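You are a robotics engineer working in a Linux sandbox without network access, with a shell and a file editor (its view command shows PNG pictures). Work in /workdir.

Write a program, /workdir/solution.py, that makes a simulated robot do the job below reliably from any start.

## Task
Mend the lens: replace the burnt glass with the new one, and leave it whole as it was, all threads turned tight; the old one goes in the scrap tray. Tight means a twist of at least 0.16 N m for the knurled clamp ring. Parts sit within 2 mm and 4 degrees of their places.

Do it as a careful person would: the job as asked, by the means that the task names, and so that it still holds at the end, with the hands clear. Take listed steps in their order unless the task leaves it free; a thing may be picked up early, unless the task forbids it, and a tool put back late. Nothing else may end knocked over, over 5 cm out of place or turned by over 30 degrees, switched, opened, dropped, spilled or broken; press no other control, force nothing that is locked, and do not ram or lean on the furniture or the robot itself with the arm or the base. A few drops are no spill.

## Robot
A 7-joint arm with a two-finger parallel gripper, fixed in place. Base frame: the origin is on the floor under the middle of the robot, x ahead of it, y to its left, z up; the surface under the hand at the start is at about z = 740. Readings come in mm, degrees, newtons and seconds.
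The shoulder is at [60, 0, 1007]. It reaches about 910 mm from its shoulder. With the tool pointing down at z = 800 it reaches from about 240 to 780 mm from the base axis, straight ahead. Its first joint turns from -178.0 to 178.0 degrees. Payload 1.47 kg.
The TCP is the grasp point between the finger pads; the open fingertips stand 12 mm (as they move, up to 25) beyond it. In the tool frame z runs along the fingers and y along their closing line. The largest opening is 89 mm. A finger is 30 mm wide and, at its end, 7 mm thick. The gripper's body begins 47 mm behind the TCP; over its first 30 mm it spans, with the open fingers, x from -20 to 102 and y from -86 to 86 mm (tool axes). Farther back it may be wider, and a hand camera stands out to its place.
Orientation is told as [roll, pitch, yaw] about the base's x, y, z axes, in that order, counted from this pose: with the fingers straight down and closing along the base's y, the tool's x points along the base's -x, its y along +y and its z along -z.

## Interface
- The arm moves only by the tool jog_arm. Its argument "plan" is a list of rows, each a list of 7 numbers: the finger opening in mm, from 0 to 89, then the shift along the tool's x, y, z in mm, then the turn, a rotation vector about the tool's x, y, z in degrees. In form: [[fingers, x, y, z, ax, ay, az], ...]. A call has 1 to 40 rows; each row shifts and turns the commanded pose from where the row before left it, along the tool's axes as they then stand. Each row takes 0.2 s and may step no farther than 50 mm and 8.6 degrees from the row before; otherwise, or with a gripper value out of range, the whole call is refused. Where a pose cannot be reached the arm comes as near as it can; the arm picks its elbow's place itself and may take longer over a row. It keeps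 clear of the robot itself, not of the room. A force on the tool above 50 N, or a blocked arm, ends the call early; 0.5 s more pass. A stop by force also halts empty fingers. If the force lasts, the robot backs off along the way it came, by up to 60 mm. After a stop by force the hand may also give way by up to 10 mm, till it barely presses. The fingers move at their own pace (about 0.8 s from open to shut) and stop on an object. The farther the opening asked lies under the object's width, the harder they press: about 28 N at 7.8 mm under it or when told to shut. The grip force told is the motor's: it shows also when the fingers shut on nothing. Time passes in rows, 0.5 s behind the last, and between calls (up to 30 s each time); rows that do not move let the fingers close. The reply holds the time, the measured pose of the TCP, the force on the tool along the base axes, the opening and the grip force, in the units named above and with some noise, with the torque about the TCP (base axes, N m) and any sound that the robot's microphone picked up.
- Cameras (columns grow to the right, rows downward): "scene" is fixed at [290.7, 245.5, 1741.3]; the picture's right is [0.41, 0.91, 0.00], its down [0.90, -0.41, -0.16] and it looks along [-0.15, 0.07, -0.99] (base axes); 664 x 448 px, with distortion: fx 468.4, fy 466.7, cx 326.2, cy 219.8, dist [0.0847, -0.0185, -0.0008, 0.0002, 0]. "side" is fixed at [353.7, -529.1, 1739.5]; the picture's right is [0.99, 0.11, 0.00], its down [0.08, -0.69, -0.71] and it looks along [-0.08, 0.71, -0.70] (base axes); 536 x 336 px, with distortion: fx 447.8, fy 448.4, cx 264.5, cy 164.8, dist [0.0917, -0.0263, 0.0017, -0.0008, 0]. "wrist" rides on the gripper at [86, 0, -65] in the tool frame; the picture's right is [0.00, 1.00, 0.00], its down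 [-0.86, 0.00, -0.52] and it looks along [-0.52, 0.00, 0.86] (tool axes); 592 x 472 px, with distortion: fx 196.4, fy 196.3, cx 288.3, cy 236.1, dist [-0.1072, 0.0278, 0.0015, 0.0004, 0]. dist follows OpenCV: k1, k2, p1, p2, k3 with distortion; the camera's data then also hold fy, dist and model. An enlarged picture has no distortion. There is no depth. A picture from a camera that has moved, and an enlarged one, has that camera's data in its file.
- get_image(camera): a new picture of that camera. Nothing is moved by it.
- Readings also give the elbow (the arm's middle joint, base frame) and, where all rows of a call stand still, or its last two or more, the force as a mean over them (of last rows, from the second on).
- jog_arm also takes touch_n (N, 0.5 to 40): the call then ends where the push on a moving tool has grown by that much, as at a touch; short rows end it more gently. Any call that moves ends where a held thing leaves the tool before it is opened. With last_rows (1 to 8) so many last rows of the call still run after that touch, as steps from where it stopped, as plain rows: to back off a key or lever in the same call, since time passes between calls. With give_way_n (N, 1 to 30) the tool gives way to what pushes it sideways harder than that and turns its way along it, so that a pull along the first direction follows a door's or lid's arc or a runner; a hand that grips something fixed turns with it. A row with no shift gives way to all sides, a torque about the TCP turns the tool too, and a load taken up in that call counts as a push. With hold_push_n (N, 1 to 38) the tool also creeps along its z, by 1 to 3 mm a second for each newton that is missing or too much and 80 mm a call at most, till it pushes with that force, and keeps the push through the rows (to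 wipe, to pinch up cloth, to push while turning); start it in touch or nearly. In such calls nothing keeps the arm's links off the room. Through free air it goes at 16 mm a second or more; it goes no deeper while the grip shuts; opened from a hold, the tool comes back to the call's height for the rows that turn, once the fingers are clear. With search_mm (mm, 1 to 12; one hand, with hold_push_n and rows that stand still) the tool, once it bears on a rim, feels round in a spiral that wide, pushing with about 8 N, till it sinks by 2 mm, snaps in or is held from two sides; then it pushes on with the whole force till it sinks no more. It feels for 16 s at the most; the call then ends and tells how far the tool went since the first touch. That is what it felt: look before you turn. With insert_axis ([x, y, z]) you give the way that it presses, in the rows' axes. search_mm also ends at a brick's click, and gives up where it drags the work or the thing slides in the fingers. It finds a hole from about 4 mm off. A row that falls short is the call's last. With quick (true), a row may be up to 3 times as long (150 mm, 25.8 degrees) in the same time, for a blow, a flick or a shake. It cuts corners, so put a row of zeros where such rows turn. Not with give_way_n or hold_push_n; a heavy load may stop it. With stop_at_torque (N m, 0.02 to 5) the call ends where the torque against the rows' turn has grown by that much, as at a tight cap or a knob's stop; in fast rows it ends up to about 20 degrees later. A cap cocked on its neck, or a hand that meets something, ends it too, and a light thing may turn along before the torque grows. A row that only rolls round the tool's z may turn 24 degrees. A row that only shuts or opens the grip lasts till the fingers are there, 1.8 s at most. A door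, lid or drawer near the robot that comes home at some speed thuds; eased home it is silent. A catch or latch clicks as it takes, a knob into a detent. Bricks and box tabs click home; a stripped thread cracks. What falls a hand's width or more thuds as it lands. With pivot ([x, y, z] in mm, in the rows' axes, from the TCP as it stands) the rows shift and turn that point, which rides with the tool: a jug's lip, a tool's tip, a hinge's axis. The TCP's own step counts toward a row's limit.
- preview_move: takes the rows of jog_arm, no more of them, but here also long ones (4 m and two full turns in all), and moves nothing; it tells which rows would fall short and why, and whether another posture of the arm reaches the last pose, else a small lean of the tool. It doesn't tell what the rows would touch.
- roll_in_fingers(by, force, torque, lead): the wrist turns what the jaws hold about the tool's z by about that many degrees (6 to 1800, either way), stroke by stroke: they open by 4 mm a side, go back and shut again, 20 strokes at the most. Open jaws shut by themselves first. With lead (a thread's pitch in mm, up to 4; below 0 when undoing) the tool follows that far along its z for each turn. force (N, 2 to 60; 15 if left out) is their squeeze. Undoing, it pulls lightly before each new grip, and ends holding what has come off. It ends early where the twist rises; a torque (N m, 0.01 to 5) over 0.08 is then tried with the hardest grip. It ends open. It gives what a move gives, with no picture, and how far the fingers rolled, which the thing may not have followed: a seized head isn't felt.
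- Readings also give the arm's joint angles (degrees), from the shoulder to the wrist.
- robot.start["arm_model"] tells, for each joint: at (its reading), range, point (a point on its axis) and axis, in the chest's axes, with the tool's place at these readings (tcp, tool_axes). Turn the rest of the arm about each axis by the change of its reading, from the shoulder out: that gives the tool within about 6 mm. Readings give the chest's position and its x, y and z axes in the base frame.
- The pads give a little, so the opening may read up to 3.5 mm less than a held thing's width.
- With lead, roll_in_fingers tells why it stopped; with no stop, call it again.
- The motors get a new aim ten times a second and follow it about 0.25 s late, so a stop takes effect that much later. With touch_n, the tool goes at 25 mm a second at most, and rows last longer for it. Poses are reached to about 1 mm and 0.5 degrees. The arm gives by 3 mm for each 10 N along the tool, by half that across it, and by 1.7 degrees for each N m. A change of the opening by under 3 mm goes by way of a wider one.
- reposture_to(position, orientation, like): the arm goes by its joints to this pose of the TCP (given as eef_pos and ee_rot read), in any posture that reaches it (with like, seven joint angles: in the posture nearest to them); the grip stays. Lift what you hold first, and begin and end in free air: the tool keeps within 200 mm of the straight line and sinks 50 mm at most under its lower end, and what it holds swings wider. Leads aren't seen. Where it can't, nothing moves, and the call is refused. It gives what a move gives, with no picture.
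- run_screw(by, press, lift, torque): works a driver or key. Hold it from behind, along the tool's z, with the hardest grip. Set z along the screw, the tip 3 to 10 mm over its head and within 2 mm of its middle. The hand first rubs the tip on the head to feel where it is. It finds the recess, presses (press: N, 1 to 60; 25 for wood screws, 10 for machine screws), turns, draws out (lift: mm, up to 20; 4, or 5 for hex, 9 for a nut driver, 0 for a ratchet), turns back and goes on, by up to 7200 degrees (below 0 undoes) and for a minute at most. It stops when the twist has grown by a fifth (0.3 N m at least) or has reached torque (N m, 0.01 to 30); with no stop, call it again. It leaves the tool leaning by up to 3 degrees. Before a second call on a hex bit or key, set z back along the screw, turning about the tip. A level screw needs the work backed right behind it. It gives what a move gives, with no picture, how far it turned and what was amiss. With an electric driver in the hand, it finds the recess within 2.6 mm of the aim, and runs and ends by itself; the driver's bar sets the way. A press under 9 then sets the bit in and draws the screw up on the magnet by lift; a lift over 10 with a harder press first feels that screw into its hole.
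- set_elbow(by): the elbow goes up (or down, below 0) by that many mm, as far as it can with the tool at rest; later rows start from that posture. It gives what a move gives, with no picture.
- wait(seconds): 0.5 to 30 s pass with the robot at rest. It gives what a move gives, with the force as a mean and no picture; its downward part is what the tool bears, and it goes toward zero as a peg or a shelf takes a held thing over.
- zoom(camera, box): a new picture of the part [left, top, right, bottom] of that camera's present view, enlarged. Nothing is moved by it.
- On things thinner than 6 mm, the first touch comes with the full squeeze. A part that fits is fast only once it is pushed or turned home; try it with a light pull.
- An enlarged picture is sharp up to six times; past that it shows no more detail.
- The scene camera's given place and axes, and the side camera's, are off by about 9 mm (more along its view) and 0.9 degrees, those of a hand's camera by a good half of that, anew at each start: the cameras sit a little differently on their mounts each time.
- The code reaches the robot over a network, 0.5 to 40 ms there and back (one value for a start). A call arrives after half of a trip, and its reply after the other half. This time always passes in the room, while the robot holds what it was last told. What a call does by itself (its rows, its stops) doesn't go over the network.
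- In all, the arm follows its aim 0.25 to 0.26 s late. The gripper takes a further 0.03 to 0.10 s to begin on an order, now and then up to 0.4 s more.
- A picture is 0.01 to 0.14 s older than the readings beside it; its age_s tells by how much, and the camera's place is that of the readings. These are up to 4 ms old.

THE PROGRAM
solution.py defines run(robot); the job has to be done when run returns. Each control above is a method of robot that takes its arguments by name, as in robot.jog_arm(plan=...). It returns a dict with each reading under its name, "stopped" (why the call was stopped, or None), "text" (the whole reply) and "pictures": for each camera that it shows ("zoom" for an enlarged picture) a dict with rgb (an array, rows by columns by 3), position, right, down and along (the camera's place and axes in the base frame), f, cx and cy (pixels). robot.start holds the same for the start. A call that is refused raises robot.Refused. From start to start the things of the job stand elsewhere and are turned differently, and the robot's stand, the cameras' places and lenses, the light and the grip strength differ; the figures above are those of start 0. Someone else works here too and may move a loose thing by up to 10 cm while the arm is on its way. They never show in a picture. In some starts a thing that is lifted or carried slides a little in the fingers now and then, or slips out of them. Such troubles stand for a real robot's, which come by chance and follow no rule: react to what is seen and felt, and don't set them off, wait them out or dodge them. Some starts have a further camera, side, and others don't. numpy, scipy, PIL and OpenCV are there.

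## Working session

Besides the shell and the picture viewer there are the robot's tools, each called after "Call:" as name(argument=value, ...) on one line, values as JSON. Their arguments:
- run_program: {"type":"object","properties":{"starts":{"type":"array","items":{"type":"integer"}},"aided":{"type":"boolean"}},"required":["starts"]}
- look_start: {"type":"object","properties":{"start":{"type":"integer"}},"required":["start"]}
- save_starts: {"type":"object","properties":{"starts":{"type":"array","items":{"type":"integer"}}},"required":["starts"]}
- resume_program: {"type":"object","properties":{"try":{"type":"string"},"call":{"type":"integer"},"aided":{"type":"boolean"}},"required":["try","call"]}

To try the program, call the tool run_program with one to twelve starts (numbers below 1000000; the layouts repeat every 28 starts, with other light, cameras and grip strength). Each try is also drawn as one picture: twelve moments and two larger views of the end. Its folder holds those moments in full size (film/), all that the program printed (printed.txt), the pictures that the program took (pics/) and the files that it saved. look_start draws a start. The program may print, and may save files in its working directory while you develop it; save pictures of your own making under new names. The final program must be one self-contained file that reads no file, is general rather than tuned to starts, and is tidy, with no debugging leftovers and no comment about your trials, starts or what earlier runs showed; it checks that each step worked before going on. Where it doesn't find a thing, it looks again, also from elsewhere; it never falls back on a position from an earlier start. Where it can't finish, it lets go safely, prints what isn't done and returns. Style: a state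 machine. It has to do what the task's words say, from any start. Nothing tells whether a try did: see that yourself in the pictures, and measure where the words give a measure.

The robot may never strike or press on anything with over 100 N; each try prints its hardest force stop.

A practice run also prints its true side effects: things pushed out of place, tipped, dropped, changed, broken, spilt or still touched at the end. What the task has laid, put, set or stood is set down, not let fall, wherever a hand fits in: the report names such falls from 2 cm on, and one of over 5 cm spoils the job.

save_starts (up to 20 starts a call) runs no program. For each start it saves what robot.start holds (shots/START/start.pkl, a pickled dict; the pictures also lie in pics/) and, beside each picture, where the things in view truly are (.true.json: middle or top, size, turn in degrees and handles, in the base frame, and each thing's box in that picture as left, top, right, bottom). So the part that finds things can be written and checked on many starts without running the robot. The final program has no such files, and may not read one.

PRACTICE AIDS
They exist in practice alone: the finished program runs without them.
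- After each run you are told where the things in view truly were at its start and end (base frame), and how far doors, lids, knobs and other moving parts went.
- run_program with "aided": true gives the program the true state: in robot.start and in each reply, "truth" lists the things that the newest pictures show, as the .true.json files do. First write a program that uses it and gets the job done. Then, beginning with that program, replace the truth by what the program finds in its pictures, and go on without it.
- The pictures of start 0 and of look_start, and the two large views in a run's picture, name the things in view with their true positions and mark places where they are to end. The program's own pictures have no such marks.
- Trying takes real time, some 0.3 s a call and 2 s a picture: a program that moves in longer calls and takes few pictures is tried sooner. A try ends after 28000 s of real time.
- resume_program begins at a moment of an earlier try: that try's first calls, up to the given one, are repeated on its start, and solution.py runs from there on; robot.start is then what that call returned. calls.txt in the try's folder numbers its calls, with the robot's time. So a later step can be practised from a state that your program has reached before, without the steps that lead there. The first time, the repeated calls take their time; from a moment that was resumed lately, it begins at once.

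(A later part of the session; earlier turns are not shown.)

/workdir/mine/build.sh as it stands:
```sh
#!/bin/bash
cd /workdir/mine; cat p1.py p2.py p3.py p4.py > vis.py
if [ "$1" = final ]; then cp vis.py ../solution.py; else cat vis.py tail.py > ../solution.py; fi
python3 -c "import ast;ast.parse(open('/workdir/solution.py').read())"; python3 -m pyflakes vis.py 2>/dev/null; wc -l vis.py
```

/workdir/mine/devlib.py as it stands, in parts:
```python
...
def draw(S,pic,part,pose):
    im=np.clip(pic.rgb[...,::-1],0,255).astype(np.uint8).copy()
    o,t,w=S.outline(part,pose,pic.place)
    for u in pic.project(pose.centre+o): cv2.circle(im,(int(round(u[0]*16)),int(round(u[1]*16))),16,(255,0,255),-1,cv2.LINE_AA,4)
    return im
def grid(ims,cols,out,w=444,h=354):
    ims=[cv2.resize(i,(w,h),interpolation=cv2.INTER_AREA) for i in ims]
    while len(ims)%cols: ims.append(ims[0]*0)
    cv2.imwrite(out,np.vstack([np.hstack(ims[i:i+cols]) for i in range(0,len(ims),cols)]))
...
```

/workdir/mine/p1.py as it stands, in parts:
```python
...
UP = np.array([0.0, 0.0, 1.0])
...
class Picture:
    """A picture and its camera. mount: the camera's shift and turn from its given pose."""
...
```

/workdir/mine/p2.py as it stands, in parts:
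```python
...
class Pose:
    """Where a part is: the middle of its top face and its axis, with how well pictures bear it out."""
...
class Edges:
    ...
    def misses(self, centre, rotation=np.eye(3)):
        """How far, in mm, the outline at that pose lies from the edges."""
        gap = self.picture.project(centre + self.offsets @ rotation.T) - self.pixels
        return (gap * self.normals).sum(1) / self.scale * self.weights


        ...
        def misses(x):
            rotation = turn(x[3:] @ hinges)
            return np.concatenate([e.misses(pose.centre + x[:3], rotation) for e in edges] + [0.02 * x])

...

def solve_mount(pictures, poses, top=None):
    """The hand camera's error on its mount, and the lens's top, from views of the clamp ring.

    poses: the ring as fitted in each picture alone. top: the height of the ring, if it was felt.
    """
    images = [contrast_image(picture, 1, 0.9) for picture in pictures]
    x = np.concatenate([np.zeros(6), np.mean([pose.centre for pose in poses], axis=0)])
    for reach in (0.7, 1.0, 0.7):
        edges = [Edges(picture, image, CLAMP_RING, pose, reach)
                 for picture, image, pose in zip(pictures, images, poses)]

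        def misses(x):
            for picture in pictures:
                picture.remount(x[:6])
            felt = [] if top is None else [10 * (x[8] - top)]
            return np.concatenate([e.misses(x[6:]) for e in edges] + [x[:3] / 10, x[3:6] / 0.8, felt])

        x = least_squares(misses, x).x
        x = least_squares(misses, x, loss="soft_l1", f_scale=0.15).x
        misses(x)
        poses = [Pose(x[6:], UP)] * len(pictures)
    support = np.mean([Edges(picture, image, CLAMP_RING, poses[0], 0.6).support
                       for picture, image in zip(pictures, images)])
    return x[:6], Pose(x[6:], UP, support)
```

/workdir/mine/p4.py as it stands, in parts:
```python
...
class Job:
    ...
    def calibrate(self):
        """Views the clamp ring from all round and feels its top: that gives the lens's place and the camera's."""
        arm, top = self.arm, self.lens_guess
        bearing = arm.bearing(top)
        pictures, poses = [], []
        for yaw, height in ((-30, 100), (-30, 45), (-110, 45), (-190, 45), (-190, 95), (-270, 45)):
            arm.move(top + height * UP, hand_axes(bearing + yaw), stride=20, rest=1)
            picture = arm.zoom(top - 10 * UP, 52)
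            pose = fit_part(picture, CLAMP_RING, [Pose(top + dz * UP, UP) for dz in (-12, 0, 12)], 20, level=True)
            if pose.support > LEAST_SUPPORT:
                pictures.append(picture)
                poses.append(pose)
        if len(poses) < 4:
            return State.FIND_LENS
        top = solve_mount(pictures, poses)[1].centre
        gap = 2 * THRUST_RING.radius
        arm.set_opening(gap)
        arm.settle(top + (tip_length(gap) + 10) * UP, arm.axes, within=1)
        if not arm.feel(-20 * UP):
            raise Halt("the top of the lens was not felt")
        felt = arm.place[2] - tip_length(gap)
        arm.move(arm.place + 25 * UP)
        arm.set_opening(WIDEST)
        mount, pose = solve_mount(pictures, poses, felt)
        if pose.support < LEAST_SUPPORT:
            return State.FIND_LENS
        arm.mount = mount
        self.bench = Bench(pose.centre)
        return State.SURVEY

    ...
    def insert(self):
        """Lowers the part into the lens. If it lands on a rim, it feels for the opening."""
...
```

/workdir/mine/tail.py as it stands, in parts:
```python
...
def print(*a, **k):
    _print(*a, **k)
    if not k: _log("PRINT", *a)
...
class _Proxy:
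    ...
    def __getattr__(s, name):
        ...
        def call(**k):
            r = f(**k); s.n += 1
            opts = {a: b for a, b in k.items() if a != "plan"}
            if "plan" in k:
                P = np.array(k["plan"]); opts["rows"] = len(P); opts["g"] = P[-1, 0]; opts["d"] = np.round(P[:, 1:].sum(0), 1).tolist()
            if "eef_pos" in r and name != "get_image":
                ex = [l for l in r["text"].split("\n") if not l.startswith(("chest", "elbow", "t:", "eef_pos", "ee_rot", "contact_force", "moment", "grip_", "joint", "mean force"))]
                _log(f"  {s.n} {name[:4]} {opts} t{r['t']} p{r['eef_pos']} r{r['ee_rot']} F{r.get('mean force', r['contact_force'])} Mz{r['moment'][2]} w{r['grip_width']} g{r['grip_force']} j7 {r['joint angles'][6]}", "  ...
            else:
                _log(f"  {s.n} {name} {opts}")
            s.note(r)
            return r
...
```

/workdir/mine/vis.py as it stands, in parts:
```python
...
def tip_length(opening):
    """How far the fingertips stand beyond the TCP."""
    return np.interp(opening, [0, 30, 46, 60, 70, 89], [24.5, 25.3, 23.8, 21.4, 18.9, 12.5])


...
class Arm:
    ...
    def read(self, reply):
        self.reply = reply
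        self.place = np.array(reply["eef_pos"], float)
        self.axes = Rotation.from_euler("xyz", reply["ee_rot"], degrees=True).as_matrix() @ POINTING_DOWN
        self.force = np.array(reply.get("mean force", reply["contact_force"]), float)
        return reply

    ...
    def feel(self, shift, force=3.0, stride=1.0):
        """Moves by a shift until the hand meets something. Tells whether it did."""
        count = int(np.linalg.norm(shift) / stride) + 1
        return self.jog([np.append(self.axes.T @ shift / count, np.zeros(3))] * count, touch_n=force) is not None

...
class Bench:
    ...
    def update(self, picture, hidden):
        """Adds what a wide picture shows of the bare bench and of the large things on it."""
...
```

```bash
cd /workdir; head -48 runs/011_start28/log.txt | cut -c1-260
```

```text
STATE find_lens clamp ring ASIDE cpu 1
  1 jog_ {'rows': 5, 'g': np.float64(89.0), 'd': [46.6, -118.0, -10.0, 0.0, 0.0, -36.0]} t4.3 p[216.4, 350.7, 1033.1] r[0.0, 0.2, 36.1] F[0.1, 0.6, 0.1] Mz0.0 w88.6 g0.1 j7 -149.6 
  2 get_image {'camera': 'wrist'}
  3 zoom {'camera': 'wrist', 'box': [266, 196, 369, 278]}
    FIT clamp ring top [258.76 447.38 833.95] tilt 0.2 sup 0.85 like True dguess [ 6.5  9.5 -1. ] cpu 0.1 err [ 0.8  5.4 -1. ] ttilt 0
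STATE calibrate clamp ring ASIDE cpu 5
  4 jog_ {'rows': 8, 'g': np.float64(89.0), 'd': [-80.6, 49.2, 97.9, 0.0, -0.2, -0.2]} t7.4 p[254.0, 437.5, 937.7] r[0.0, -0.1, 35.9] F[-0.6, -0.9, 0.6] Mz-0.02 w88.6 g0.1 j7 -149.9 
  5 zoom {'camera': 'wrist', 'box': [224, 164, 354, 268]}
    FIT clamp ring top [260.21 446.76 835.51] tilt 0.0 sup 0.78 like True dguess [ 8.   8.9 12.5] cpu 0.2 err [2.2 4.8 0.5] ttilt 0
  6 jog_ {'rows': 4, 'g': np.float64(89.0), 'd': [1.3, 1.3, 57.7, -0.0, 0.1, -0.4]} t9.1 p[250.8, 438.4, 881.0] r[0.0, -0.1, 36.4] F[0.1, 0.0, -0.7] Mz-0.02 w88.6 g0.0 j7 -150.0 
  7 zoom {'camera': 'wrist', 'box': [200, 182, 372, 320]}
    FIT clamp ring top [260.15 446.65 836.01] tilt 0.0 sup 0.87 like True dguess [ 7.9  8.8 13. ] cpu 0.2 err [2.1 4.6 1. ] ttilt 0
  8 jog_ {'rows': 12, 'g': np.float64(89.0), 'd': [-1.3, -0.5, 1.0, 0.1, 0.1, 80.1]} t12.3 p[252.5, 437.9, 879.1] r[0.0, -0.1, -43.6] F[0.6, 0.1, 0.4] Mz0.01 w88.6 g0.2 j7 -70.4 
  9 zoom {'camera': 'wrist', 'box': [200, 182, 375, 321]}
    FIT clamp ring top [263.51 441.29 836.22] tilt 0.0 sup 0.89 like True dguess [11.3  3.4 13.2] cpu 0.2 err [ 5.5 -0.7  1.2] ttilt 0
  10 jog_ {'rows': 12, 'g': np.float64(89.0), 'd': [-0.0, -0.3, -0.9, 0.1, 0.1, 80.1]} t15.5 p[252.8, 437.9, 878.7] r[-0.1, -0.1, -123.5] F[0.8, 0.2, -0.1] Mz-0.05 w88.6 g0.0 j7 7.8 
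  11 zoom {'camera': 'wrist', 'box': [200, 183, 375, 322]}
    FIT clamp ring top [258.02 436.82 835.86] tilt 0.0 sup 0.85 like True dguess [ 5.8 -1.  12.9] cpu 0.2 err [ 0.  -5.2  0.9] ttilt 0
  12 jog_ {'rows': 4, 'g': np.float64(89.0), 'd': [-0.4, -0.5, -51.3, -0.1, 0.1, 0.2]} t17.1 p[251.5, 437.3, 931.1] r[-0.1, 0.0, -123.9] F[1.0, -0.2, 0.0] Mz0.02 w88.6 g0.1 j7 9.4 
  13 zoom {'camera': 'wrist', 'box': [221, 166, 355, 273]}
    FIT clamp ring top [257.97 436.65 835.95] tilt 0.0 sup 0.80 like True dguess [ 5.7 -1.2 13. ] cpu 0.2 err [-0.  -5.3  1. ] ttilt 0
  14 jog_ {'rows': 11, 'g': np.float64(89.0), 'd': [0.8, -0.2, 51.1, -0.1, 0.1, 79.8]} t20.1 p[253.4, 438.3, 879.9] r[-0.2, 0.0, 156.2] F[0.2, 0.5, -0.1] Mz-0.01 w88.6 g0.0 j7 88.2 
  15 zoom {'camera': 'wrist', 'box': [203, 183, 376, 321]}
    FIT clamp ring top [253.03 441.58 835.97] tilt 0.0 sup 0.80 like True dguess [ 0.8  3.7 13. ] cpu 0.3 err [-5.  -0.4  1. ] ttilt 0
  16 jog_ {'rows': 2, 'g': np.float64(46.0), 'd': [0.0, 0.0, 0.0, 0.0, 0.0, 0.0]} t22.3 p[253.4, 438.3, 880.0] r[-0.2, 0.0, 156.3] F[0.03, -0.31, 0.04] Mz0.01 w46.0 g0.0 j7 88.1 
  17 jog_ {'rows': 2, 'g': np.float64(46.0), 'd': [2.9, -5.3, 11.2, 0.0, 0.0, -0.0]} t23.2 p[259.0, 442.7, 868.7] r[-0.2, -0.1, 156.3] F[0.6, -0.1, 0.0] Mz0.0 w46.0 g0.1 j7 86.2 
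  18 jog_ {'touch_n': 3.0, 'rows': 21, 'g': np.float64(46.0), 'd': [0.0, 0.1, 20.0, 0.0, 0.0, 0.0]} t26.2 p[257.8, 442.1, 858.8] r[-0.2, 0.0, 156.3] F[0.3, 0.9, 0.7] Mz-0.01 w46.0 g0.0 j7 86.0 stopped in row 12: the force on the tool changed by as much as was 
  19 jog_ {'rows': 1, 'g': np.float64(46.0), 'd': [0.0, -0.1, -25.0, 0.0, 0.0, -0.0]} t27.0 p[257.0, 441.7, 882.7] r[-0.3, 0.0, 156.3] F[0.5, -0.2, 0.2] Mz-0.02 w46.0 g0.0 j7 87.0 
  20 jog_ {'rows': 2, 'g': np.float64(89.0), 'd': [0.0, 0.0, 0.0, 0.0, 0.0, 0.0]} t28.3 p[257.4, 441.9, 882.9] r[-0.3, 0.0, 156.3] F[0.04, -0.19, 0.15] Mz-0.02 w88.7 g0.0 j7 87.0 
STATE find_lens clamp ring ASIDE cpu 7
  21 jog_ {'rows': 30, 'g': np.float64(89.0), 'd': [-37.0, -18.9, -152.2, -0.3, -0.6, -239.7]} t37.4 p[216.8, 351.2, 1037.6] r[-0.3, 0.0, 36.3] F[0.7, -1.2, 0.7] Mz-0.01 w88.7 g0.1 j7 -142.6 
  22 get_image {'camera': 'wrist'}
  23 zoom {'camera': 'wrist', 'box': [268, 195, 369, 276]}
    FIT clamp ring top [258.71 448.06 834.47] tilt 0.3 sup 0.84 like True dguess [ 5.8  8.2 -0.5] cpu 0.1 err [ 0.8  6.1 -0.5] ttilt 0
STATE calibrate clamp ring ASIDE cpu 10
  24 jog_ {'rows': 9, 'g': np.float64(89.0), 'd': [-81.6, 50.4, 102.5, -0.3, -0.0, -0.0]} t40.9 p[253.4, 439.6, 933.6] r[0.0, 0.1, 36.3] F[-0.9, -0.3, -0.8] Mz-0.02 w88.7 g0.1 j7 -151.8 
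  25 zoom {'camera': 'wrist', 'box': [222, 167, 355, 272]}
    FIT clamp ring top [260.24 447.02 835.63] tilt 0.0 sup 0.78 like True dguess [ 7.3  7.1 12.6] cpu 0.2 err [2.2 5.  0.6] ttilt 0
  26 jog_ {'rows': 4, 'g': np.float64(89.0), 'd': [0.2, 0.5, 53.6, 0.0, -0.1, -0.0]} t42.5 p[252.6, 440.5, 879.5] r[0.0, 0.1, 36.3] F[0.3, -0.1, 0.2] Mz-0.06 w88.7 g0.1 j7 -153.7 
  27 zoom {'camera': 'wrist', 'box': [200, 182, 374, 321]}
    FIT clamp ring top [260.36 446.74 835.96] tilt 0.0 sup 0.88 like True dguess [ 7.4  6.9 13. ] cpu 0.3 err [2.4 4.7 1. ] ttilt 0
  28 jog_ {'rows': 12, 'g': np.float64(89.0), 'd': [-0.3, -0.6, -0.5, -0.1, -0.1, 80.0]} t45.8 p[252.7, 440.4, 881.4] r[0.1, 0.1, -43.9] F[0.5, 0.0, -0.2] Mz0.02 w88.7 g0.0 j7 -74.8 
  29 zoom {'camera': 'wrist', 'box': [202, 182, 373, 319]}
    FIT clamp ring top [263.35 440.85 836.02] tilt 0.0 sup 0.90 like True dguess [10.4  1.  13. ] cpu 0.3 err [ 5.4 -1.2  1. ] ttilt 0
  30 jog_ {'rows': 11, 'g': np.float64(89.0), 'd': [-0.5, 0.1, 1.4, 0.0, -0.2, 79.8]} t48.9 p[252.8, 439.5, 880.1] r[0.0, 0.1, -123.7] F[0.4, -0.5, -0.2] Mz0.03 w88.7 g0.1 j7 2.6 
  31 zoom {'camera': 'wrist', 'box': [201, 181, 374, 320]}
    FIT clamp ring top [258.02 436.84 836.05] tilt 0.0 sup 0.83 like True dguess [ 5.1 -3.  13.1] cpu 0.2 err [ 0.  -5.2  1.1] ttilt 0
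  32 jog_ {'rows': 4, 'g': np.float64(89.0), 'd': [0.4, -0.1, -49.9, 0.0, -0.1, -0.0]} t50.5 p[253.1, 440.1, 929.5] r[0.0, 0.2, -123.6] F[-0.5, -0.3, 0.3] Mz-0.03 w88.7 g0.1 j7 6.3 
```

```bash
cd /workdir/mine; python3 - <<'E'
s=open('p4.py').read()
s=s.replace('''        top = solve_mount(pictures, poses)[1].centre
''','''        top = np.mean([pose.centre for pose in poses], axis=0)
''')
s=s.replace('''(tip_length(gap) + 10) * UP, arm.axes, within=1)
        if not arm.feel(-20 * UP):''','''(tip_length(gap) + 14) * UP, arm.axes, within=1)
        if not arm.feel(-28 * UP):''')
open('p4.py','w').write(s)
s=open('p2.py').read()
s=s.replace('def solve_mount(pictures, poses, top=None):','def solve_mount(pictures, poses, top):').replace('top: the height of the ring, if it was felt.','top: the height of the ring, as it was felt.')
s=s.replace('''            felt = [] if top is None else [10 * (x[8] - top)]
            return np.concatenate([e.misses(x[6:]) for e in edges] + [x[:3] / 10, x[3:6] / 0.8, felt])''','''            return np.concatenate([e.misses(x[6:]) for e in edges] + [x[:3] / 10, x[3:6] / 0.8, 10 * (x[8:] - top)])''')
open('p2.py','w').write(s)
s=open('tail.py').read()
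s=s.replace('opts["g"] = P[-1, 0]','opts["g"] = float(P[-1, 0])')
open('tail.py','w').write(s)
E
./build.sh
cat > fl.py <<'E'
import sys,pickle; sys.path.insert(0,'/workdir/mine')
import numpy as np, cv2, vis as S, devlib as D
PARTS={p.name:p for p in (S.NEW_GLASS,S.OLD_GLASS,S.THRUST_RING,S.CLAMP_RING)}
def load(run):
    R=pickle.load(open(f'/workdir/runs/{run}/fits.pkl','rb'))
    for r in R:
        p=S.Picture.__new__(S.Picture); vars(p).update(r['pic']); p.rgb=cv2.imdecode(r['jpg'],1).astype(np.float32)
        r['P']=p; r['part']=PARTS[r['part']]; r['pose']=S.Pose(*r['pose']); r['guesses']=[S.Pose(*g) for g in r['guesses']]
    return R
def show(R,out='/workdir/mine/a.png',cols=4,w=370,h=295):
    ims=[]
    for r in R:
        im=D.draw(S,r['P'],r['part'],r['pose']); cv2.putText(im,f"{r['n']} {r['part'].name} {r['pose'].support:.2f}",(5,25),0,0.8,(0,255,255),2); ims.append(im)
    D.grid(ims,cols,out,w,h)
if __name__=='__main__':
    R=load(sys.argv[1]); ns=[int(x) for x in sys.argv[2:]]
    show([r for r in R if not ns or r['n'] in ns][:20])
E
python3 - <<'E'
import sys; sys.path.insert(0,'/workdir/mine')
from fl import *
R=load('011_start28')
for k in (1,8,15):
    r=R[k:k+6]
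    print(S.solve_mount([x['P'] for x in r],[x['pose'] for x in r],835.0))
E
```

```text
1283 vis.py
(array([-3.01589883e+00, -4.30773956e+00, -1.52853249e+00,  1.41921967e-03,
        9.69740784e-02, -1.10770116e-01]), Pose(centre=array([258.23105467, 442.04509221, 834.99999504]), axis=array([0., 0., 1.]), support=np.float64(0.7735448375075404)))
(array([-2.2974368 , -3.90882676, -1.70475809,  0.17107456, -0.17146547,
        0.01204594]), Pose(centre=array([258.20247121, 441.87955743, 835.00002382]), axis=array([0., 0., 1.]), support=np.float64(0.8344572607331727)))
(array([-1.31248379, -4.70067824, -1.32965618, -0.13184732, -0.41341786,
        0.97162439]), Pose(centre=array([258.2557388, 441.8099227, 835.0001108]), axis=array([0., 0., 1.]), support=np.float64(0.7774634219918899)))
```

Call:
run_program(starts=[28], aided=true)

```text
start 28: the program ran to its end; ended at 483 s after 272 calls; force stops 0; side effects: none; picture: runs/012_start28/film.png
truly, at the start (base frame, mm): new glass middle [302.0, 377.0, 753.0], turned -122.0 degrees; green thrust ring middle [258.0, 442.0, 824.0], turned -45.0 degrees; knurled clamp ring middle [258.0, 442.0, 819.0], turned -45.0 degrees; burnt glass middle [258.0, 442.0, 814.0], turned -45.0 degrees; lens scrap top [379.0, 178.0, 744.0], turned -26.0 degrees; lens leaflet middle [334.0, 603.0, 873.0], turned -43.0 degrees; rubber pad middle [124.0, 548.0, 744.0], turned -45.0 degrees; scrap tray middle [379.0, 178.0, 752.0], turned -26.0 degrees
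truly, at the end (base frame, mm): new glass middle [258.0, 442.0, 814.0], turned -122.0 degrees; green thrust ring middle [259.0, 441.0, 824.0], turned -41.0 degrees; knurled clamp ring middle [258.0, 442.0, 819.0], turned -122.0 degrees; burnt glass middle [367.0, 199.0, 751.0], turned -75.0 degrees; lens scrap top [380.0, 183.0, 744.0], turned -27.0 degrees; lens leaflet middle [334.0, 603.0, 873.0], turned -43.0 degrees; rubber pad middle [124.0, 548.0, 744.0], turned -45.0 degrees; scrap tray middle [380.0, 183.0, 752.0], turned -27.0 degrees
The clamp ring is set aside.
The thrust ring is set aside.
The burnt glass is laid in the scrap tray.
The new glass is fitted to the lens.
The thrust ring is fitted to the lens.
The clamp ring is fitted to the lens.
The lens is mended.
```

```bash
cd /workdir; cat > mine/lg.sh <<'E'
#!/bin/bash
# compact log view
sed -e "s/jog_ //; s/'rows': /n/; s/'g': /g/; s/'d': //; s/'touch_n': /T/; s/[{}']//g; s/, / /g; s/stopped in row/STOP/; s/: the force on the tool changed.*//; s/camera: wrist//; s/-0\.0\b/0/g; s/\b0\.0\b/0/g" $1 | cut -c1-${2:-200}
E
chmod +x mine/lg.sh; mine/lg.sh runs/012_start28/log.txt | sed -n '28,200p'
```

```text
  19 n1 g46.0 [1.0 -0.6 -1.6 0 -0.1 0] t25.3 p[258.9 441.5 874.2] r[0.1 0 156.2] F[0.1 0.1 -0.7] Mz0.01 w45.9 g0.1 j7 86.8 
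  20 T3.0 n29 g46.0 [0 0 28.0 0 0 0] t29.4 p[258.7 442.2 858.7] r[0.1 0 156.2] F[-0.2 -0.8 0.3] Mz-0.01 w45.9 g0.0 j7 86.3 STOP 18
  21 n1 g46.0 [0 0 -25.0 0 0 0] t30.2 p[258.8 442.0 884.5] r[0 0.1 156.2] F[-0.6 -0.4 -0.3] Mz0.0 w45.9 g0.1 j7 87.2 
  22 n2 g89.0 [0 0 0 0 0 0] t31.7 p[258.9 442.0 884.2] r[0.1 0.1 156.2] F[-0.09 -0.1 -0.16] Mz0.03 w89.1 g0.0 j7 87.1 
    LENS [258.14 441.89 739.9 ] mount [-1.85 -4.31 -1.41  0.02 -0.27 -0.03]
STATE survey clamp ring ASIDE cpu 7
  23 n34 g89.0 [-36.9 -18.6 -140.7 0.3 0.1 -240.0] t39.4 p[216.6 349.8 1022.0] r[0.3 -0.2 36.1] F[-0.05 -0.14 -0.04] Mz-0.03 w89.1 g0.1 j7 -142.6 
  24 get_image 
  25 zoom  box: [224 183 322 262]
    FIT new glass top [303.05 375.22 759.28] tilt 14.3 sup 0.87 like True dguess [0.9 1.3 4.4] cpu 0.4 err [-0.3 -0.5 -1. ] ttilt 15
    BENCH (plate ([258.0 442.0] np.float64(46.5))) (card ([333.0 603.0] np.float64(48.0))) (tray ([380.0 178.0] np.float64(154.5))) (pad ([120.0 542.0] np.float64(45.0)))
STATE approach clamp ring ASIDE cpu 11
  26 n2 g74.0 [0 0 0 0 0 0] t44.7 p[216.7 349.8 1022.0] r[0.3 -0.2 36.1] F[0.23 0.08 -0.08] Mz0.03 w73.9 g0.0 j7 -142.6 
  27 n37 g74.0 [28.9 9.7 135.8 0.8 -0.5 270.0] t52.7 p[258.9 440.5 885.6] r[0.4 0 126.4] F[-0.3 0.2 -0.5] Mz-0.01 w73.9 g0.0 j7 116.9 
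  28 zoom  box: [211 190 370 317]
    FIT clamp ring top [257.93 441.8  834.44] tilt 0.3 sup 0.84 like True dguess [-0.2 -0.1 -0.5] cpu 0.1 err [-0.  -0.1 -0.6] ttilt 0
STATE grasp clamp ring ASIDE cpu 12
  29 n2 g74.0 [0 0 0 0 0 0] t53.8 p[258.8 440.6 885.7] r[0.3 0 126.4] F[0.17 -0.08 0.06] Mz-0.02 w73.9 g0.1 j7 116.9 
  30 n3 g74.0 [-1.4 -0.3 23.4 0.3 0 0] t55.0 p[257.6 442.9 862.1] r[0 0.2 126.4] F[-0.6 0.1 0.8] Mz-0.02 w73.9 g0.0 j7 117.0 
  31 n1 g74.0 [1.1 0.2 -0.2 0 -0.2 0] t55.7 p[258.0 441.9 863.2] r[-0.1 0.2 126.4] F[-0.6 0.5 -0.2] Mz0.03 w73.9 g0.1 j7 116.9 
  32 T4.0 n10 g74.0 [0 -0.1 27.9 -0.1 -0.2 0] t58.3 p[258.5 441.3 835.2] r[-0.2 -0.2 126.4] F[-1.0 -0.6 -0.3] Mz0.0 w73.9 g0.0 j7 115.6 
  33 n1 g74.0 [-0.7 -0.1 -0.1 -0.2 0.2 0] t59.1 p[258.2 442.5 835.3] r[0.3 0 126.4] F[0.1 -0.7 -0.8] Mz0.01 w73.9 g0.0 j7 115.6 
  34 n1 g74.0 [0.5 0.4 0 0.3 0 0] t59.9 p[258.0 441.4 836.1] r[-0.2 -0.3 126.4] F[-0.5 -0.1 0.3] Mz0.01 w73.9 g0.0 j7 115.7 
  35 n4 g0.0 [0 0 0 0 0 0] t61.6 p[258.3 441.4 836.2] r[-0.3 -0.3 126.4] F[-0.1 0.1 0.14] Mz-0.05 w58.8 g27.3 j7 115.7 
  36 T7.0 n9 g0.0 [0 0 -8.0 0 0 0] t63.5 p[258.3 441.4 836.2] r[-0.2 -0.2 126.3] F[0.2 -2.0 -0.6] Mz0.02 w58.8 g27.8 j7 115.8 STOP 7
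  37 n1 g0.0 [0 0 0 0 0 0] t64.3 p[258.3 441.5 836.2] r[-0.2 -0.2 126.3] F[-0.27 -2.45 0.12] Mz0.0 w58.8 g27.9 j7 115.8 
STATE unscrew clamp ring ASIDE cpu 12
  38 n5 g0.0 [0 -0.1 0 0 0 -10.0] t65.8 p[258.3 441.5 836.3] r[-0.3 -0.2 135.6] F[1.6 0.8 -1.0] Mz-0.27 w58.8 g27.1 j7 106.8 
  39 n35 g0.0 [0.6 -2.1 -1.1 -0.8 -1.3 -240.2] t73.4 p[257.4 441.7 837.4] r[-0.3 -0.1 16.2] F[2.4 0.9 2.0] Mz0.0 w58.8 g27.4 j7 -125.7 
  40 T7.0 n9 g0.0 [0 0 -8.0 0 0 0] t75.2 p[257.4 441.7 837.4] r[-0.3 -0.1 16.4] F[1.2 -0.3 0.4] Mz0.03 w58.8 g27.1 j7 -125.9 STOP 6
  41 n1 g0.0 [0 0 0 0 0 0] t75.9 p[257.4 441.8 837.5] r[-0.4 -0.1 16.2] F[2.41 -0.67 0.46] Mz0.01 w58.8 g27.3 j7 -125.7 
  42 n2 g74.0 [0 0 0 0 0 0] t77.1 p[256.2 442.7 837.3] r[-0.4 -0.1 16.2] F[0.36 -0.12 0.02] Mz0.01 w74.0 g0.0 j7 -125.5 
  43 n32 g74.0 [-0.1 0.7 0.7 -0.2 1.0 255.4] t84.0 p[259.0 441.4 837.0] r[-0.1 0 120.8] F[0.2 0 0.1] Mz0.01 w74.0 g0.2 j7 122.3 
  44 n1 g74.0 [-0.9 0.5 0.4 -0.1 0 0] t84.8 p[257.9 440.9 836.8] r[-0.1 0 121.0] F[0.3 -0.7 0.8] Mz0.0 w74.0 g0.1 j7 122.3 
  45 n1 g74.0 [-0.7 -0.7 0.2 -0.1 0 0.2] t85.5 p[257.7 442.0 836.9] r[0.5 -0.1 121.0] F[-0.5 -0.6 -1.0] Mz0.0 w74.0 g0.2 j7 121.8 
  46 n1 g74.0 [0.3 -0.3 0.3 0.5 0.1 0.2] t86.3 p[258.1 442.2 836.9] r[-0.1 0 120.5] F[-0.8 0.4 -0.6] Mz-0.02 w74.0 g0.0 j7 122.8 
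  47 n4 g0.0 [0 0 0 0 0 0] t88.0 p[257.9 442.1 837.0] r[0 0 120.5] F[-0.22 -0.47 0.26] Mz-0.01 w59.1 g27.7 j7 122.8 
  48 n5 g0.0 [0 0.1 0 0 0 -10.0] t89.6 p[257.9 442.1 837.0] r[0 0 130.5] F[-2.3 -2.3 3.4] Mz0.01 w59.1 g27.8 j7 113.1 
  49 n36 g0.0 [0.5 1.3 -1.1 0 0 -245.4] t97.3 p[258.4 442.2 838.0] r[0 -0.1 16.0] F[-3.0 -2.6 4.8] Mz-0.02 w59.1 g27.6 j7 -125.1 
  50 T7.0 n9 g0.0 [0 0 -8.0 0 0 0] t99.2 p[258.4 442.2 838.0] r[0 -0.1 16.0] F[-0.5 -1.0 -0.9] Mz0.05 w59.1 g28.0 j7 -125.1 STOP 6
  51 n1 g0.0 [0 0 0 0 0 0] t99.9 p[258.4 442.2 838.0] r[0 -0.1 16.0] F[0.07 -0.31 -0.74] Mz0.03 w59.1 g27.7 j7 -125.1 
  52 n2 g74.0 [0 0 0 0 0 0] t101.1 p[258.4 442.2 838.0] r[0 -0.1 16.0] F[0.13 0.25 -0.37] Mz0.02 w73.7 g0.1 j7 -125.1 
  53 n32 g74.0 [-0.1 -0.1 0.4 0.2 0.1 255.2] t108.2 p[258.9 442.9 838.4] r[0.1 0.2 121.0] F[-0.7 1.3 -0.3] Mz-0.01 w73.7 g0.0 j7 123.0 
  54 n1 g74.0 [0.5 1.2 0.8 0.1 -0.2 0.2] t109.0 p[258.2 441.6 837.8] r[0 0.2 121.1] F[-0.3 0.4 0.8] Mz0.0 w73.7 g0.0 j7 123.0 
  55 n4 g0.0 [0 0 0 0 0 0] t110.7 p[258.3 441.7 838.0] r[0 0.1 121.1] F[0 0.02 0.29] Mz-0.01 w59.3 g27.3 j7 123.0 
  56 n5 g0.0 [0 0 0 0 0 -10.0] t112.2 p[258.3 441.7 838.0] r[-0.1 0.1 130.9] F[0.1 2.6 1.7] Mz-0.01 w59.3 g28.2 j7 113.5 
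  57 n35 g0.0 [-0.2 -1.0 -1.1 0.4 -0.4 -244.9] t119.8 p[257.9 442.0 838.8] r[0 0.1 16.2] F[1.1 1.1 4.9] Mz0.0 w59.3 g27.9 j7 -125.0 
  58 T7.0 n9 g0.0 [0 0 -8.0 0 0 0] t121.8 p[257.9 442.0 838.8] r[0 0.1 16.1] F[1.6 1.4 0.2] Mz0.02 w59.3 g28.0 j7 -124.8 STOP 7
  59 n1 g0.0 [0 0 0 0 0 0] t122.5 p[257.9 442.0 838.8] r[0 0.1 16.1] F[0.4 1.24 0.73] Mz0.02 w59.3 g27.7 j7 -124.8 
  60 n2 g74.0 [0 0 0 0 0 0] t123.7 p[257.9 442.0 838.8] r[0 0.1 16.1] F[-0.13 0.16 0.14] Mz0.01 w73.8 g0.1 j7 -124.8 
  61 n32 g74.0 [0 0.1 0.4 -0.2 -0.1 255.3] t130.7 p[257.6 442.2 839.2] r[-0.1 0 120.5] F[-0.2 0.5 -1.1] Mz0.03 w73.8 g0.1 j7 124.1 
  62 n1 g74.0 [0.5 -0.3 0.8 -0.1 0 -0.3] t131.4 p[258.2 442.0 839.3] r[-0.1 0 120.7] F[0.3 -0.3 0.5] Mz0.03 w73.8 g0.1 j7 123.8 
  63 n1 g74.0 [0.1 0.1 0.9 -0.1 0 -0.1] t132.2 p[258.2 441.2 838.1] r[0.2 -0.1 121.1] F[0 0.6 -0.4] Mz0.0 w73.8 g0.0 j7 123.1 
  64 n1 g74.0 [-0.6 -0.3 -0.3 0.2 0.1 0.3] t132.9 p[258.9 441.5 838.2] r[0.2 0 121.1] F[0.6 0.1 0.3] Mz-0.01 w73.8 g0.0 j7 123.0 
  65 n1 g74.0 [-0.7 0.4 -0.2 0.2 0 0.3] t133.7 p[257.7 442.3 838.3] r[-0.3 0.1 120.6] F[-0.3 0.2 -0.3] Mz-0.01 w73.8 g0.0 j7 124.3 
  66 n1 g74.0 [0.6 -0.2 -0.1 -0.3 -0.1 -0.2] t134.4 p[257.9 442.0 838.4] r[0.2 0 120.6] F[0.4 0.1 0.7] Mz0.02 w73.8 g0.0 j7 123.7 
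  67 n4 g0.0 [0 0 0 0 0 0] t136.2 p[258.1 442.2 838.4] r[0.2 0 120.6] F[0.07 0.18 0.24] Mz-0.02 w59.1 g27.4 j7 123.7 
  68 n5 g0.0 [0 0.1 0 0 0 -10.0] t137.7 p[258.1 442.1 838.5] r[0.2 0 130.6] F[1.6 0.6 0.4] Mz-0.03 w59.1 g27.8 j7 114.1 
  69 n36 g0.0 [-0.4 1.3 -1.1 0 0.9 -245.3] t145.4 p[258.3 442.0 839.3] r[0.2 0 16.1] F[0 -0.3 3.3] Mz-0.03 w59.1 g27.6 j7 -124.5 
  70 T7.0 n9 g0.0 [0 0 -8.0 0 0 0] t146.9 p[258.3 442.0 839.3] r[0.2 0 16.0] F[0.1 1.1 0.7] Mz0.03 w59.1 g27.1 j7 -124.4 STOP 5
  71 n1 g0.0 [0 0 0 0 0 0] t147.7 p[258.3 442.0 839.3] r[0.2 0 16.0] F[0.8 0.61 0.43] Mz0.03 w59.1 g27.2 j7 -124.4 
  72 n2 g74.0 [0 0 0 0 0 0] t148.8 p[258.3 441.9 839.3] r[0.1 0 16.0] F[0.13 -0.08 -0.19] Mz-0.01 w74.2 g0.1 j7 -124.4 
  73 n32 g74.0 [0 -0.1 0 0.1 -0.2 255.2] t155.8 p[258.7 441.3 838.9] r[-0.1 -0.2 120.6] F[1.5 -1.1 0.3] Mz-0.01 w74.2 g0.0 j7 123.9 
  74 n1 g74.0 [-0.8 0.2 -0.4 -0.1 0.2 -0.2] t156.5 p[258.2 441.5 838.9] r[0 0.3 121.2] F[-0.5 0.7 1.3] Mz-0.01 w74.2 g0.0 j7 123.8 
  75 n1 g74.0 [-0.4 -0.2 -0.4 0 -0.3 0.4] t157.2 p[258.0 442.7 839.9] r[-0.2 -0.1 120.7] F[-0.7 -0.7 -0.4] Mz0.02 w74.2 g0.1 j7 123.9 
  76 n1 g74.0 [0.8 0.3 0.6 -0.2 0.1 -0.1] t158.0 p[258.3 441.5 838.9] r[-0.2 -0.2 120.7] F[0.3 -0.3 -0.8] Mz0.01 w74.2 g0.1 j7 123.8 
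  77 n4 g0.0 [0 0 0 0 0 0] t159.7 p[258.3 441.6 839.1] r[0 0.1 120.8] F[-0.21 -0.17 0.03] Mz0.03 w59.3 g27.4 j7 123.9 
  78 n5 g0.0 [0 -0.1 0 0 0 -10.0] t161.3 p[258.3 441.6 839.2] r[0 0.1 130.7] F[2.7 1.7 0.1] Mz-0.02 w59.3 g27.6 j7 114.3 
  79 n36 g0.0 [0 -1.4 -1.1 0.4 0 -245.1] t169.1 p[257.7 441.5 839.2] r[0.1 0.5 16.3] F[0.2 -0.1 1.5] Mz0.04 w59.3 g27.6 j7 -124.8 
  80 T7.0 n9 g0.0 [0.1 0 -8.0 0 0 0] t171.4 p[258.0 441.1 847.2] r[0 0.5 16.2] F[0.4 -0.1 -0.7] Mz0.02 w59.3 g27.5 j7 -125.1 
      TRUTH knurled clamp ring [258.0 442.0 824.0] -> [258.0 441.0 832.0] tilt 0 yaw 146.0
STATE carry clamp ring ASIDE cpu 12
  81 n5 g0.0 [0.2 0 -26.1 0 0 0] t173.0 p[257.2 441.5 873.1] r[0.1 0.5 16.2] F[-0.07 -0.01 -0.21] Mz0.01 w58.9 g26.7 j7 -126.3 
      TRUTH knurled clamp ring [258.0 441.0 832.0] -> [258.0 442.0 857.0] tilt 0 yaw 142.0
  82 get_image 
  83 n13 g0.0 [107.8 -51.6 57.6 0.1 -0.4 0] t178.6 p[168.3 362.0 815.3] r[0.1 0 16.1] F[0.3 -1.0 -0.9] Mz-0.03 w58.9 g26.3 j7 -124.0 
      TRUTH knurled clamp ring [258.0 442.0 857.0] -> [169.0 362.0 800.0] tilt 0 yaw 142.0
  84 zoom  box: [177 212 407 395]
    FIT clamp ring top [168.92 362.49 815.5 ] tilt 0.5 sup 0.83 like True dguess [0.3 0.4 0.4] cpu 0.2 err [ 0.1  0.5 -0.5] ttilt 0
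    HOLD [-0.73  0.3  -0.2 ] [ 0.008  0.005 -1.   ] target [168.1 361.9 771.9]
STATE set_down clamp ring ASIDE cpu 15
  85 n1 g0.0 [0.9 -0.4 0 -0.2 0.5 0] t179.6 p[167.5 361.7 815.2] r[0.1 0.5 16.1] F[0.4 0.2 -0.7] Mz0.02 w58.9 g26.2 j7 -124.6 
  86 T3.0 n13 g0.0 [-0.3 -0.4 38.5 -0.2 0 0] t182.7 p[167.1 361.4 776.4] r[0.1 0.5 16.1] F[0 0.2 -1.0] Mz-0.01 w58.9 g26.2 j7 -118.9 
      TRUTH knurled clamp ring [168.0 362.0 800.0] -> [167.0 361.0 760.0] tilt 0 yaw 142.0
  87 T3.0 n13 g0.0 [-0.1 0 12.0 0 0 0] t184.7 p[167.7 361.5 771.9] r[0.1 0.5 16.1] F[0 -0.6 -0.4] Mz-0.01 w58.9 g26.0 j7 -118.1 STOP 7
      TRUTH knurled clamp ring [167.0 361.0 760.0] -> [168.0 362.0 756.0] tilt 0 yaw 142.0
  88 n2 g74.0 [0 0 0 0 0 0] t186.1 p[167.7 361.5 771.9] r[0.1 0.5 16.1] F[0.13 0.07 0.09] Mz-0.02 w73.8 g0.1 j7 -118.1 
  89 n8 g74.0 [0 0 -51.0 0 0 0] t188.2 p[167.0 362.0 823.3] r[0.1 0.4 16.1] F[0.6 -0.7 -0.1] Mz-0.03 w73.8 g0.1 j7 -125.4 
STATE check clamp ring ASIDE cpu 15
  90 zoom  box: [211 190 369 316]
    FIT clamp ring top [168.17 362.05 771.58] tilt 0.3 sup 0.76 like True dguess [-0.2  0.1 -0.5] cpu 0.1 err [ 0.2 -0.  -0.4] ttilt 0
PRINT The clamp ring is set aside.
STATE approach thrust ring ASIDE cpu 15
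  91 n2 g60.0 [0 0 0 0 0 0] t189.6 p[167.1 362.1 823.3] r[0.1 0.5 16.1] F[-0.04 -0.06 0.26] Mz-0.02 w59.9 g0.1 j7 -125.4 
  92 n13 g60.0 [-109.3 51.5 -61.9 0.1 -0.5 0] t192.7 p[260.1 440.8 885.0] r[0.1 0 16.1] F[-0.16 0.35 0.07] Mz-0.02 w59.9 g0.1 j7 -126.5 
  93 zoom  box: [223 196 363 307]
    FIT thrust ring top [257.54 441.88 831.36] tilt 0.4 sup 0.93 like True dguess [-0.6 -0.   0.5] cpu 0.1 err [-0.4 -0.2 -0.1] ttilt 0
STATE grasp thrust ring ASIDE cpu 15
  94 n2 g60.0 [0 0 0 0 0 0] t193.8 p[259.9 440.8 885.0] r[0.1 -0.1 16.1] F[0.09 0.13 0.13] Mz0.02 w59.9 g0.0 j7 -126.5 
  95 n3 g60.0 [1.4 1.5 24.3 0.1 0.1 0] t195.0 p[256.4 442.2 860.9] r[0.1 0 16.1] F[1.6 0.5 -0.2] Mz-0.02 w59.9 g0.0 j7 -124.8 
  96 n1 g60.0 [-1.6 -0.8 0.2 0.1 0 0] t195.7 p[258.5 441.6 859.9] r[0.1 0 16.1] F[0.6 0.1 0.8] Mz0.01 w59.9 g0.1 j7 -125.0 
  97 T4.0 n5 g60.0 [0.3 0.4 12.7 0.1 0 0] t197.3 p[258.4 442.2 847.5] r[0.1 -0.1 16.1] F[-0.6 0.6 0] Mz0.0 w59.9 g0.1 j7 -124.2 
  98 n1 g60.0 [0.3 -0.2 0.3 0.1 0.1 0] t198.0 p[257.5 442.1 847.6] r[-0.4 -0.1 16.1] F[0.6 -0.3 -0.1] Mz0.02 w59.9 g0.1 j7 -123.6 
  99 n1 g60.0 [-0.6 -0.4 0.4 -0.4 0.1 0] t198.8 p[258.0 442.2 847.4] r[0.1 -0.1 16.1] F[-0.2 0 0.5] Mz0.03 w59.9 g0.0 j7 -124.2 
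  100 n4 g0.0 [0 0 0 0 0 0] t200.5 p[258.4 442.1 847.5] r[0.1 -0.1 16.1] F[-0.03 -0.08 0.04] Mz0.03 w45.7 g27.7 j7 -124.2 
  101 T7.0 n9 g0.0 [0 0 -8.0 0 0 0] t202.9 p[258.2 442.1 854.9] r[0.1 -0.1 16.1] F[-0.3 0.2 0.1] Mz0.0 w45.7 g27.6 j7 -124.6 
      TRUTH green thrust ring [258.0 442.0 824.0] -> [258.0 442.0 831.0] tilt 0 yaw -45.0
STATE carry thrust ring ASIDE cpu 15
  102 n4 g0.0 [0 0 -6.6 0 0 0] t204.2 p[258.1 441.7 861.7] r[0.2 0.3 16.1] F[-0.14 -0.39 -0.03] Mz0.01 w45.7 g28.1 j7 -125.4 
      TRUTH green thrust ring [258.0 442.0 831.0] -> [258.0 442.0 838.0] tilt 0 yaw -45.0
  103 get_image 
  104 n15 g0.0 [53.5 -150.8 55.9 0.1 -0.4 0] t211.0 p[248.9 281.8 806.3] r[0.1 -0.1 16.1] F[0.04 0.11 0.2] Mz0.02 w45.2 g26.9 j7 -144.1 
      TRUTH green thrust ring [258.0 442.0 838.0] -> [249.0 282.0 782.0] tilt 0 yaw -41.0
  105 zoom  box: [199 216 384 362]
    FIT thrust ring top [248.34 281.92 789.93] tilt 0.3 sup 0.84 like True dguess [-0.3  0.3  0.2] cpu 0.2 err [-0.6 -0.1  0.4] ttilt 0
    HOLD [ 0.53  0.24 16.37] [ 0.003  0.005 -1.   ] target [248.1 281.9 754.9]
STATE set_down thrust ring ASIDE cpu 18
  106 n1 g0.0 [0.1 0 0 -0.2 0.3 0] t212.0 p[248.9 281.8 806.3] r[0.1 -0.1 16.1] F[0.1 0.1 -0.4] Mz0.02 w45.2 g26.4 j7 -144.1 
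  107 T3.0 n11 g0.0 [0.1 -0.1 30.0 -0.2 0.3 0] t214.8 p[248.4 281.1 776.5] r[0.6 0.5 16.1] F[-1.1 0.9 -0.3] Mz0.03 w45.2 g26.6 j7 -142.5 
      TRUTH green thrust ring [249.0 282.0 782.0] -> [248.0 281.0 753.0] tilt 1 yaw -41.0
  108 T3.0 n13 g0.0 [-0.1 -0.1 12.0 0 0 0] t216.8 p[248.8 281.3 771.7] r[0.6 0.5 16.1] F[0.4 -1.2 0.3] Mz0.0 w45.2 g26.9 j7 -141.8 STOP 8
      TRUTH green thrust ring [248.0 281.0 753.0] -> [248.0 281.0 748.0] tilt 1 yaw -41.0
  109 n2 g60.0 [0 0 0 0 0 0] t218.0 p[248.6 282.4 771.5] r[0.6 0.5 16.1] F[-0.01 -0.18 -0.1] Mz0.01 w60.3 g0.1 j7 -141.6 
  110 n6 g60.0 [0 0 -37.5 0 0 0] t219.8 p[248.2 282.0 809.8] r[0.6 0.5 16.1] F[0.2 0.6 0.3] Mz0.0 w60.3 g0.1 j7 -145.6 
STATE check thrust ring ASIDE cpu 18
  111 zoom  box: [221 198 359 309]
    FIT thrust ring top [247.79 281.16 755.16] tilt 0.4 sup 0.97 like True dguess [-0.2 -0.3 -0.2] cpu 0.1 err [-0.2  0.1  0.7] ttilt 0
PRINT The thrust ring is set aside.
STATE approach burnt glass TRAY cpu 18
  112 n2 g60.0 [0 0 0 0 0 0] t220.8 p[248.2 281.9 809.6] r[0.6 0.5 16.1] F[0.03 -0.21 -0.03] Mz0.01 w60.3 g0.1 j7 -145.6 
  113 n15 g60.0 [-53.6 151.4 -64.5 0.6 -0.5 0] t224.4 p[259.5 442.2 873.1] r[0.1 0 16.0] F[-0.5 0.32 0.13] Mz-0.02 w60.3 g0.2 j7 -125.4 
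  114 zoom  box: [221 197 362 310]
    FIT burnt glass top [257.47 441.97 820.7 ] tilt 0.5 sup 0.82 like True dguess [-0.7  0.1 -0.2] cpu 0.1 err [-0.5 -0.1 -0.8] ttilt 0
STATE grasp burnt glass TRAY cpu 19
  115 n2 g60.0 [0 0 0 0 0 0] t225.5 p[259.5 442.2 873.0] r[0.1 0 16.0] F[-0.04 -0.15 -0.18] Mz0.03 w60.3 g0.0 j7 -125.5 
  116 n3 g60.0 [1.4 0 22.3 0.1 0 0] t226.7 p[257.6 441.1 851.7] r[-0.4 -0.1 16.0] F[-0.4 0 -0.1] Mz-0.04 w60.3 g0.1 j7 -123.7 
  117 n1 g60.0 [-0.7 0.6 1.0 -0.4 0.1 0] t227.4 p[258.6 443.0 851.1] r[0.2 -0.1 16.0] F[0.7 0.1 0.2] Mz-0.01 w60.3 g0.0 j7 -124.0 
  118 n1 g60.0 [0.7 -0.9 0.4 0.2 0.1 0] t228.2 p[257.8 441.4 850.1] r[0.2 -0.1 16.0] F[-0.9 -0.4 1.1] Mz-0.01 w60.3 g0.0 j7 -124.0 
  119 T4.0 n5 g60.0 [-0.5 0.3 13.9 0.2 0.1 0] t229.7 p[257.2 441.5 836.6] r[-0.3 0.3 16.0] F[-0.1 -0.3 -0.7] Mz0.0 w60.3 g0.1 j7 -123.1 
  120 n1 g60.0 [-1.0 0.1 0.4 -0.3 -0.3 0] t230.5 p[258.7 441.3 836.5] r[0 0 16.0] F[0.7 -0.1 -0.4] Mz0.02 w60.3 g0.1 j7 -123.2 
  121 n1 g60.0 [0.4 0.7 0.3 0 0 0] t231.2 p[258.5 442.2 836.4] r[0 0 16.1] F[1.0 0.2 -0.9] Mz-0.01 w60.3 g0.1 j7 -123.1 
  122 n1 g60.0 [0.4 -0.2 0.2 0 0 0.1] t232.0 p[257.4 441.9 835.1] r[0 0 16.1] F[0.4 0 0.2] Mz-0.01 w60.3 g0.0 j7 -123.0 
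  123 n1 g60.0 [-0.7 -0.2 -1.1 0 0 0.1] t232.7 p[258.5 442.4 836.4] r[0 0 16.0] F[0.2 0.4 -0.6] Mz0.02 w60.3 g0.0 j7 -123.1 
  124 n1 g60.0 [0.5 -0.4 0.2 0 0 0] t233.5 p[258.5 442.4 836.4] r[0 0 16.1] F[-0.5 0.8 -0.3] Mz0.03 w60.3 g0.1 j7 -123.1 
  125 n1 g60.0 [0.5 -0.4 0.2 0 0 0.1] t234.2 p[257.7 441.0 836.2] r[0 0 16.1] F[0.6 0.3 -0.2] Mz0.0 w60.3 g0.0 j7 -123.2 
  126 n4 g0.0 [0 0 0 0 0 0] t235.9 p[257.8 441.0 836.4] r[0.1 0 15.8] F[-0.01 0.17 0.22] Mz0.02 w45.5 g28.0 j7 -122.9 
  127 T7.0 n9 g0.0 [0 0 -8.0 0 0 0] t238.3 p[257.6 441.2 844.5] r[0.1 0 15.8] F[-0.1 0.4 -0.1] Mz0.03 w45.5 g27.2 j7 -123.4 
      TRUTH burnt glass [258.0 441.0 814.0] -> [258.0 441.0 822.0] tilt 0 yaw -44.0
STATE carry burnt glass TRAY cpu 19
  128 n4 g0.0 [0 0 -5.9 0 0 0] t239.7 p[257.2 441.7 850.5] r[0 0 15.8] F[-0.19 -0.26 -0.26] Mz-0.04 w45.5 g27.3 j7 -123.7 
      TRUTH burnt glass [258.0 441.0 822.0] -> [258.0 442.0 828.0] tilt 0 yaw -44.0
  129 get_image 
  130 n23 g0.0 [-98.3 -248.4 45.9 -0.1 0 30.0] t247.1 p[362.7 192.8 804.5] r[0.3 0.1 -14.1] F[-0.11 -0.13 -0.38] Mz-0.01 w45.5 g27.7 j7 -135.0 
      TRUTH burnt glass [258.0 442.0 828.0] -> [363.0 193.0 782.0] tilt 0 yaw -74.0
  131 zoom  box: [200 218 385 365]
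    FIT burnt glass top [363.27 193.04 788.84] tilt 0.1 sup 0.85 like True dguess [-0.2 -0.4 -0.2] cpu 0.3 err [ 0.3  0.  -0.7] ttilt 0
    HOLD [-0.52  0.29 15.66] [ 0.004  0.005 -1.   ] target [364.1 193.9 758.9]
STATE set_down burnt glass TRAY cpu 21
  132 n1 g0.0 [-0.7 1.0 0 0 0.1 0] t248.2 p[363.9 193.5 803.8] r[0.3 0.2 -14.1] F[0.1 0 -0.1] Mz-0.03 w45.5 g27.9 j7 -135.0 
      TRUTH burnt glass [363.0 193.0 782.0] -> [365.0 193.0 781.0] tilt 0 yaw -74.0
  133 T3.0 n9 g0.0 [0.2 -0.1 24.2 0 0 0] t250.5 p[364.7 193.7 779.3] r[0.3 0.2 -14.1] F[0.4 -0.9 0] Mz0.03 w45.5 g27.5 j7 -133.5 
      TRUTH burnt glass [365.0 193.0 781.0] -> [365.0 194.0 757.0] tilt 0 yaw -74.0
  134 T3.0 n13 g0.0 [0 -0.1 12.0 0 0 0] t252.4 p[364.8 194.2 774.6] r[0.3 0.1 -14.1] F[-0.2 0 -0.1] Mz0.0 w45.5 g27.9 j7 -133.0 STOP 7
      TRUTH burnt glass [365.0 194.0 757.0] -> [365.0 194.0 752.0] tilt 0 yaw -74.0
  135 n2 g60.0 [0 0 0 0 0 0] t253.6 p[364.7 194.1 774.6] r[0.3 0.1 -14.1] F[-0.2 0.27 -0.11] Mz0.04 w59.8 g0.0 j7 -133.0 
      TRUTH burnt glass [365.0 194.0 752.0] -> [367.0 199.0 751.0] tilt 0 yaw -75.0
      TRUTH scrap tray [379.0 178.0 752.0] -> [380.0 183.0 752.0] tilt 0 yaw -27.0
  136 n6 g60.0 [0 0 -38.5 0 0 0] t255.3 p[364.2 193.4 813.0] r[0.3 0.1 -14.1] F[-0.5 0 -0.1] Mz0.0 w59.8 g0.1 j7 -135.4 
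STATE check burnt glass TRAY cpu 21
  137 zoom  box: [223 199 362 310]
    FIT burnt glass top [366.63 199.58 758.64] tilt 0.7 sup 0.88 like True dguess [ 1.3  5.1 -0.3] cpu 0.1 err [-0.3  0.5  0.1] ttilt 0
PRINT The burnt glass is laid in the scrap tray.
STATE approach new glass LENS cpu 21
```

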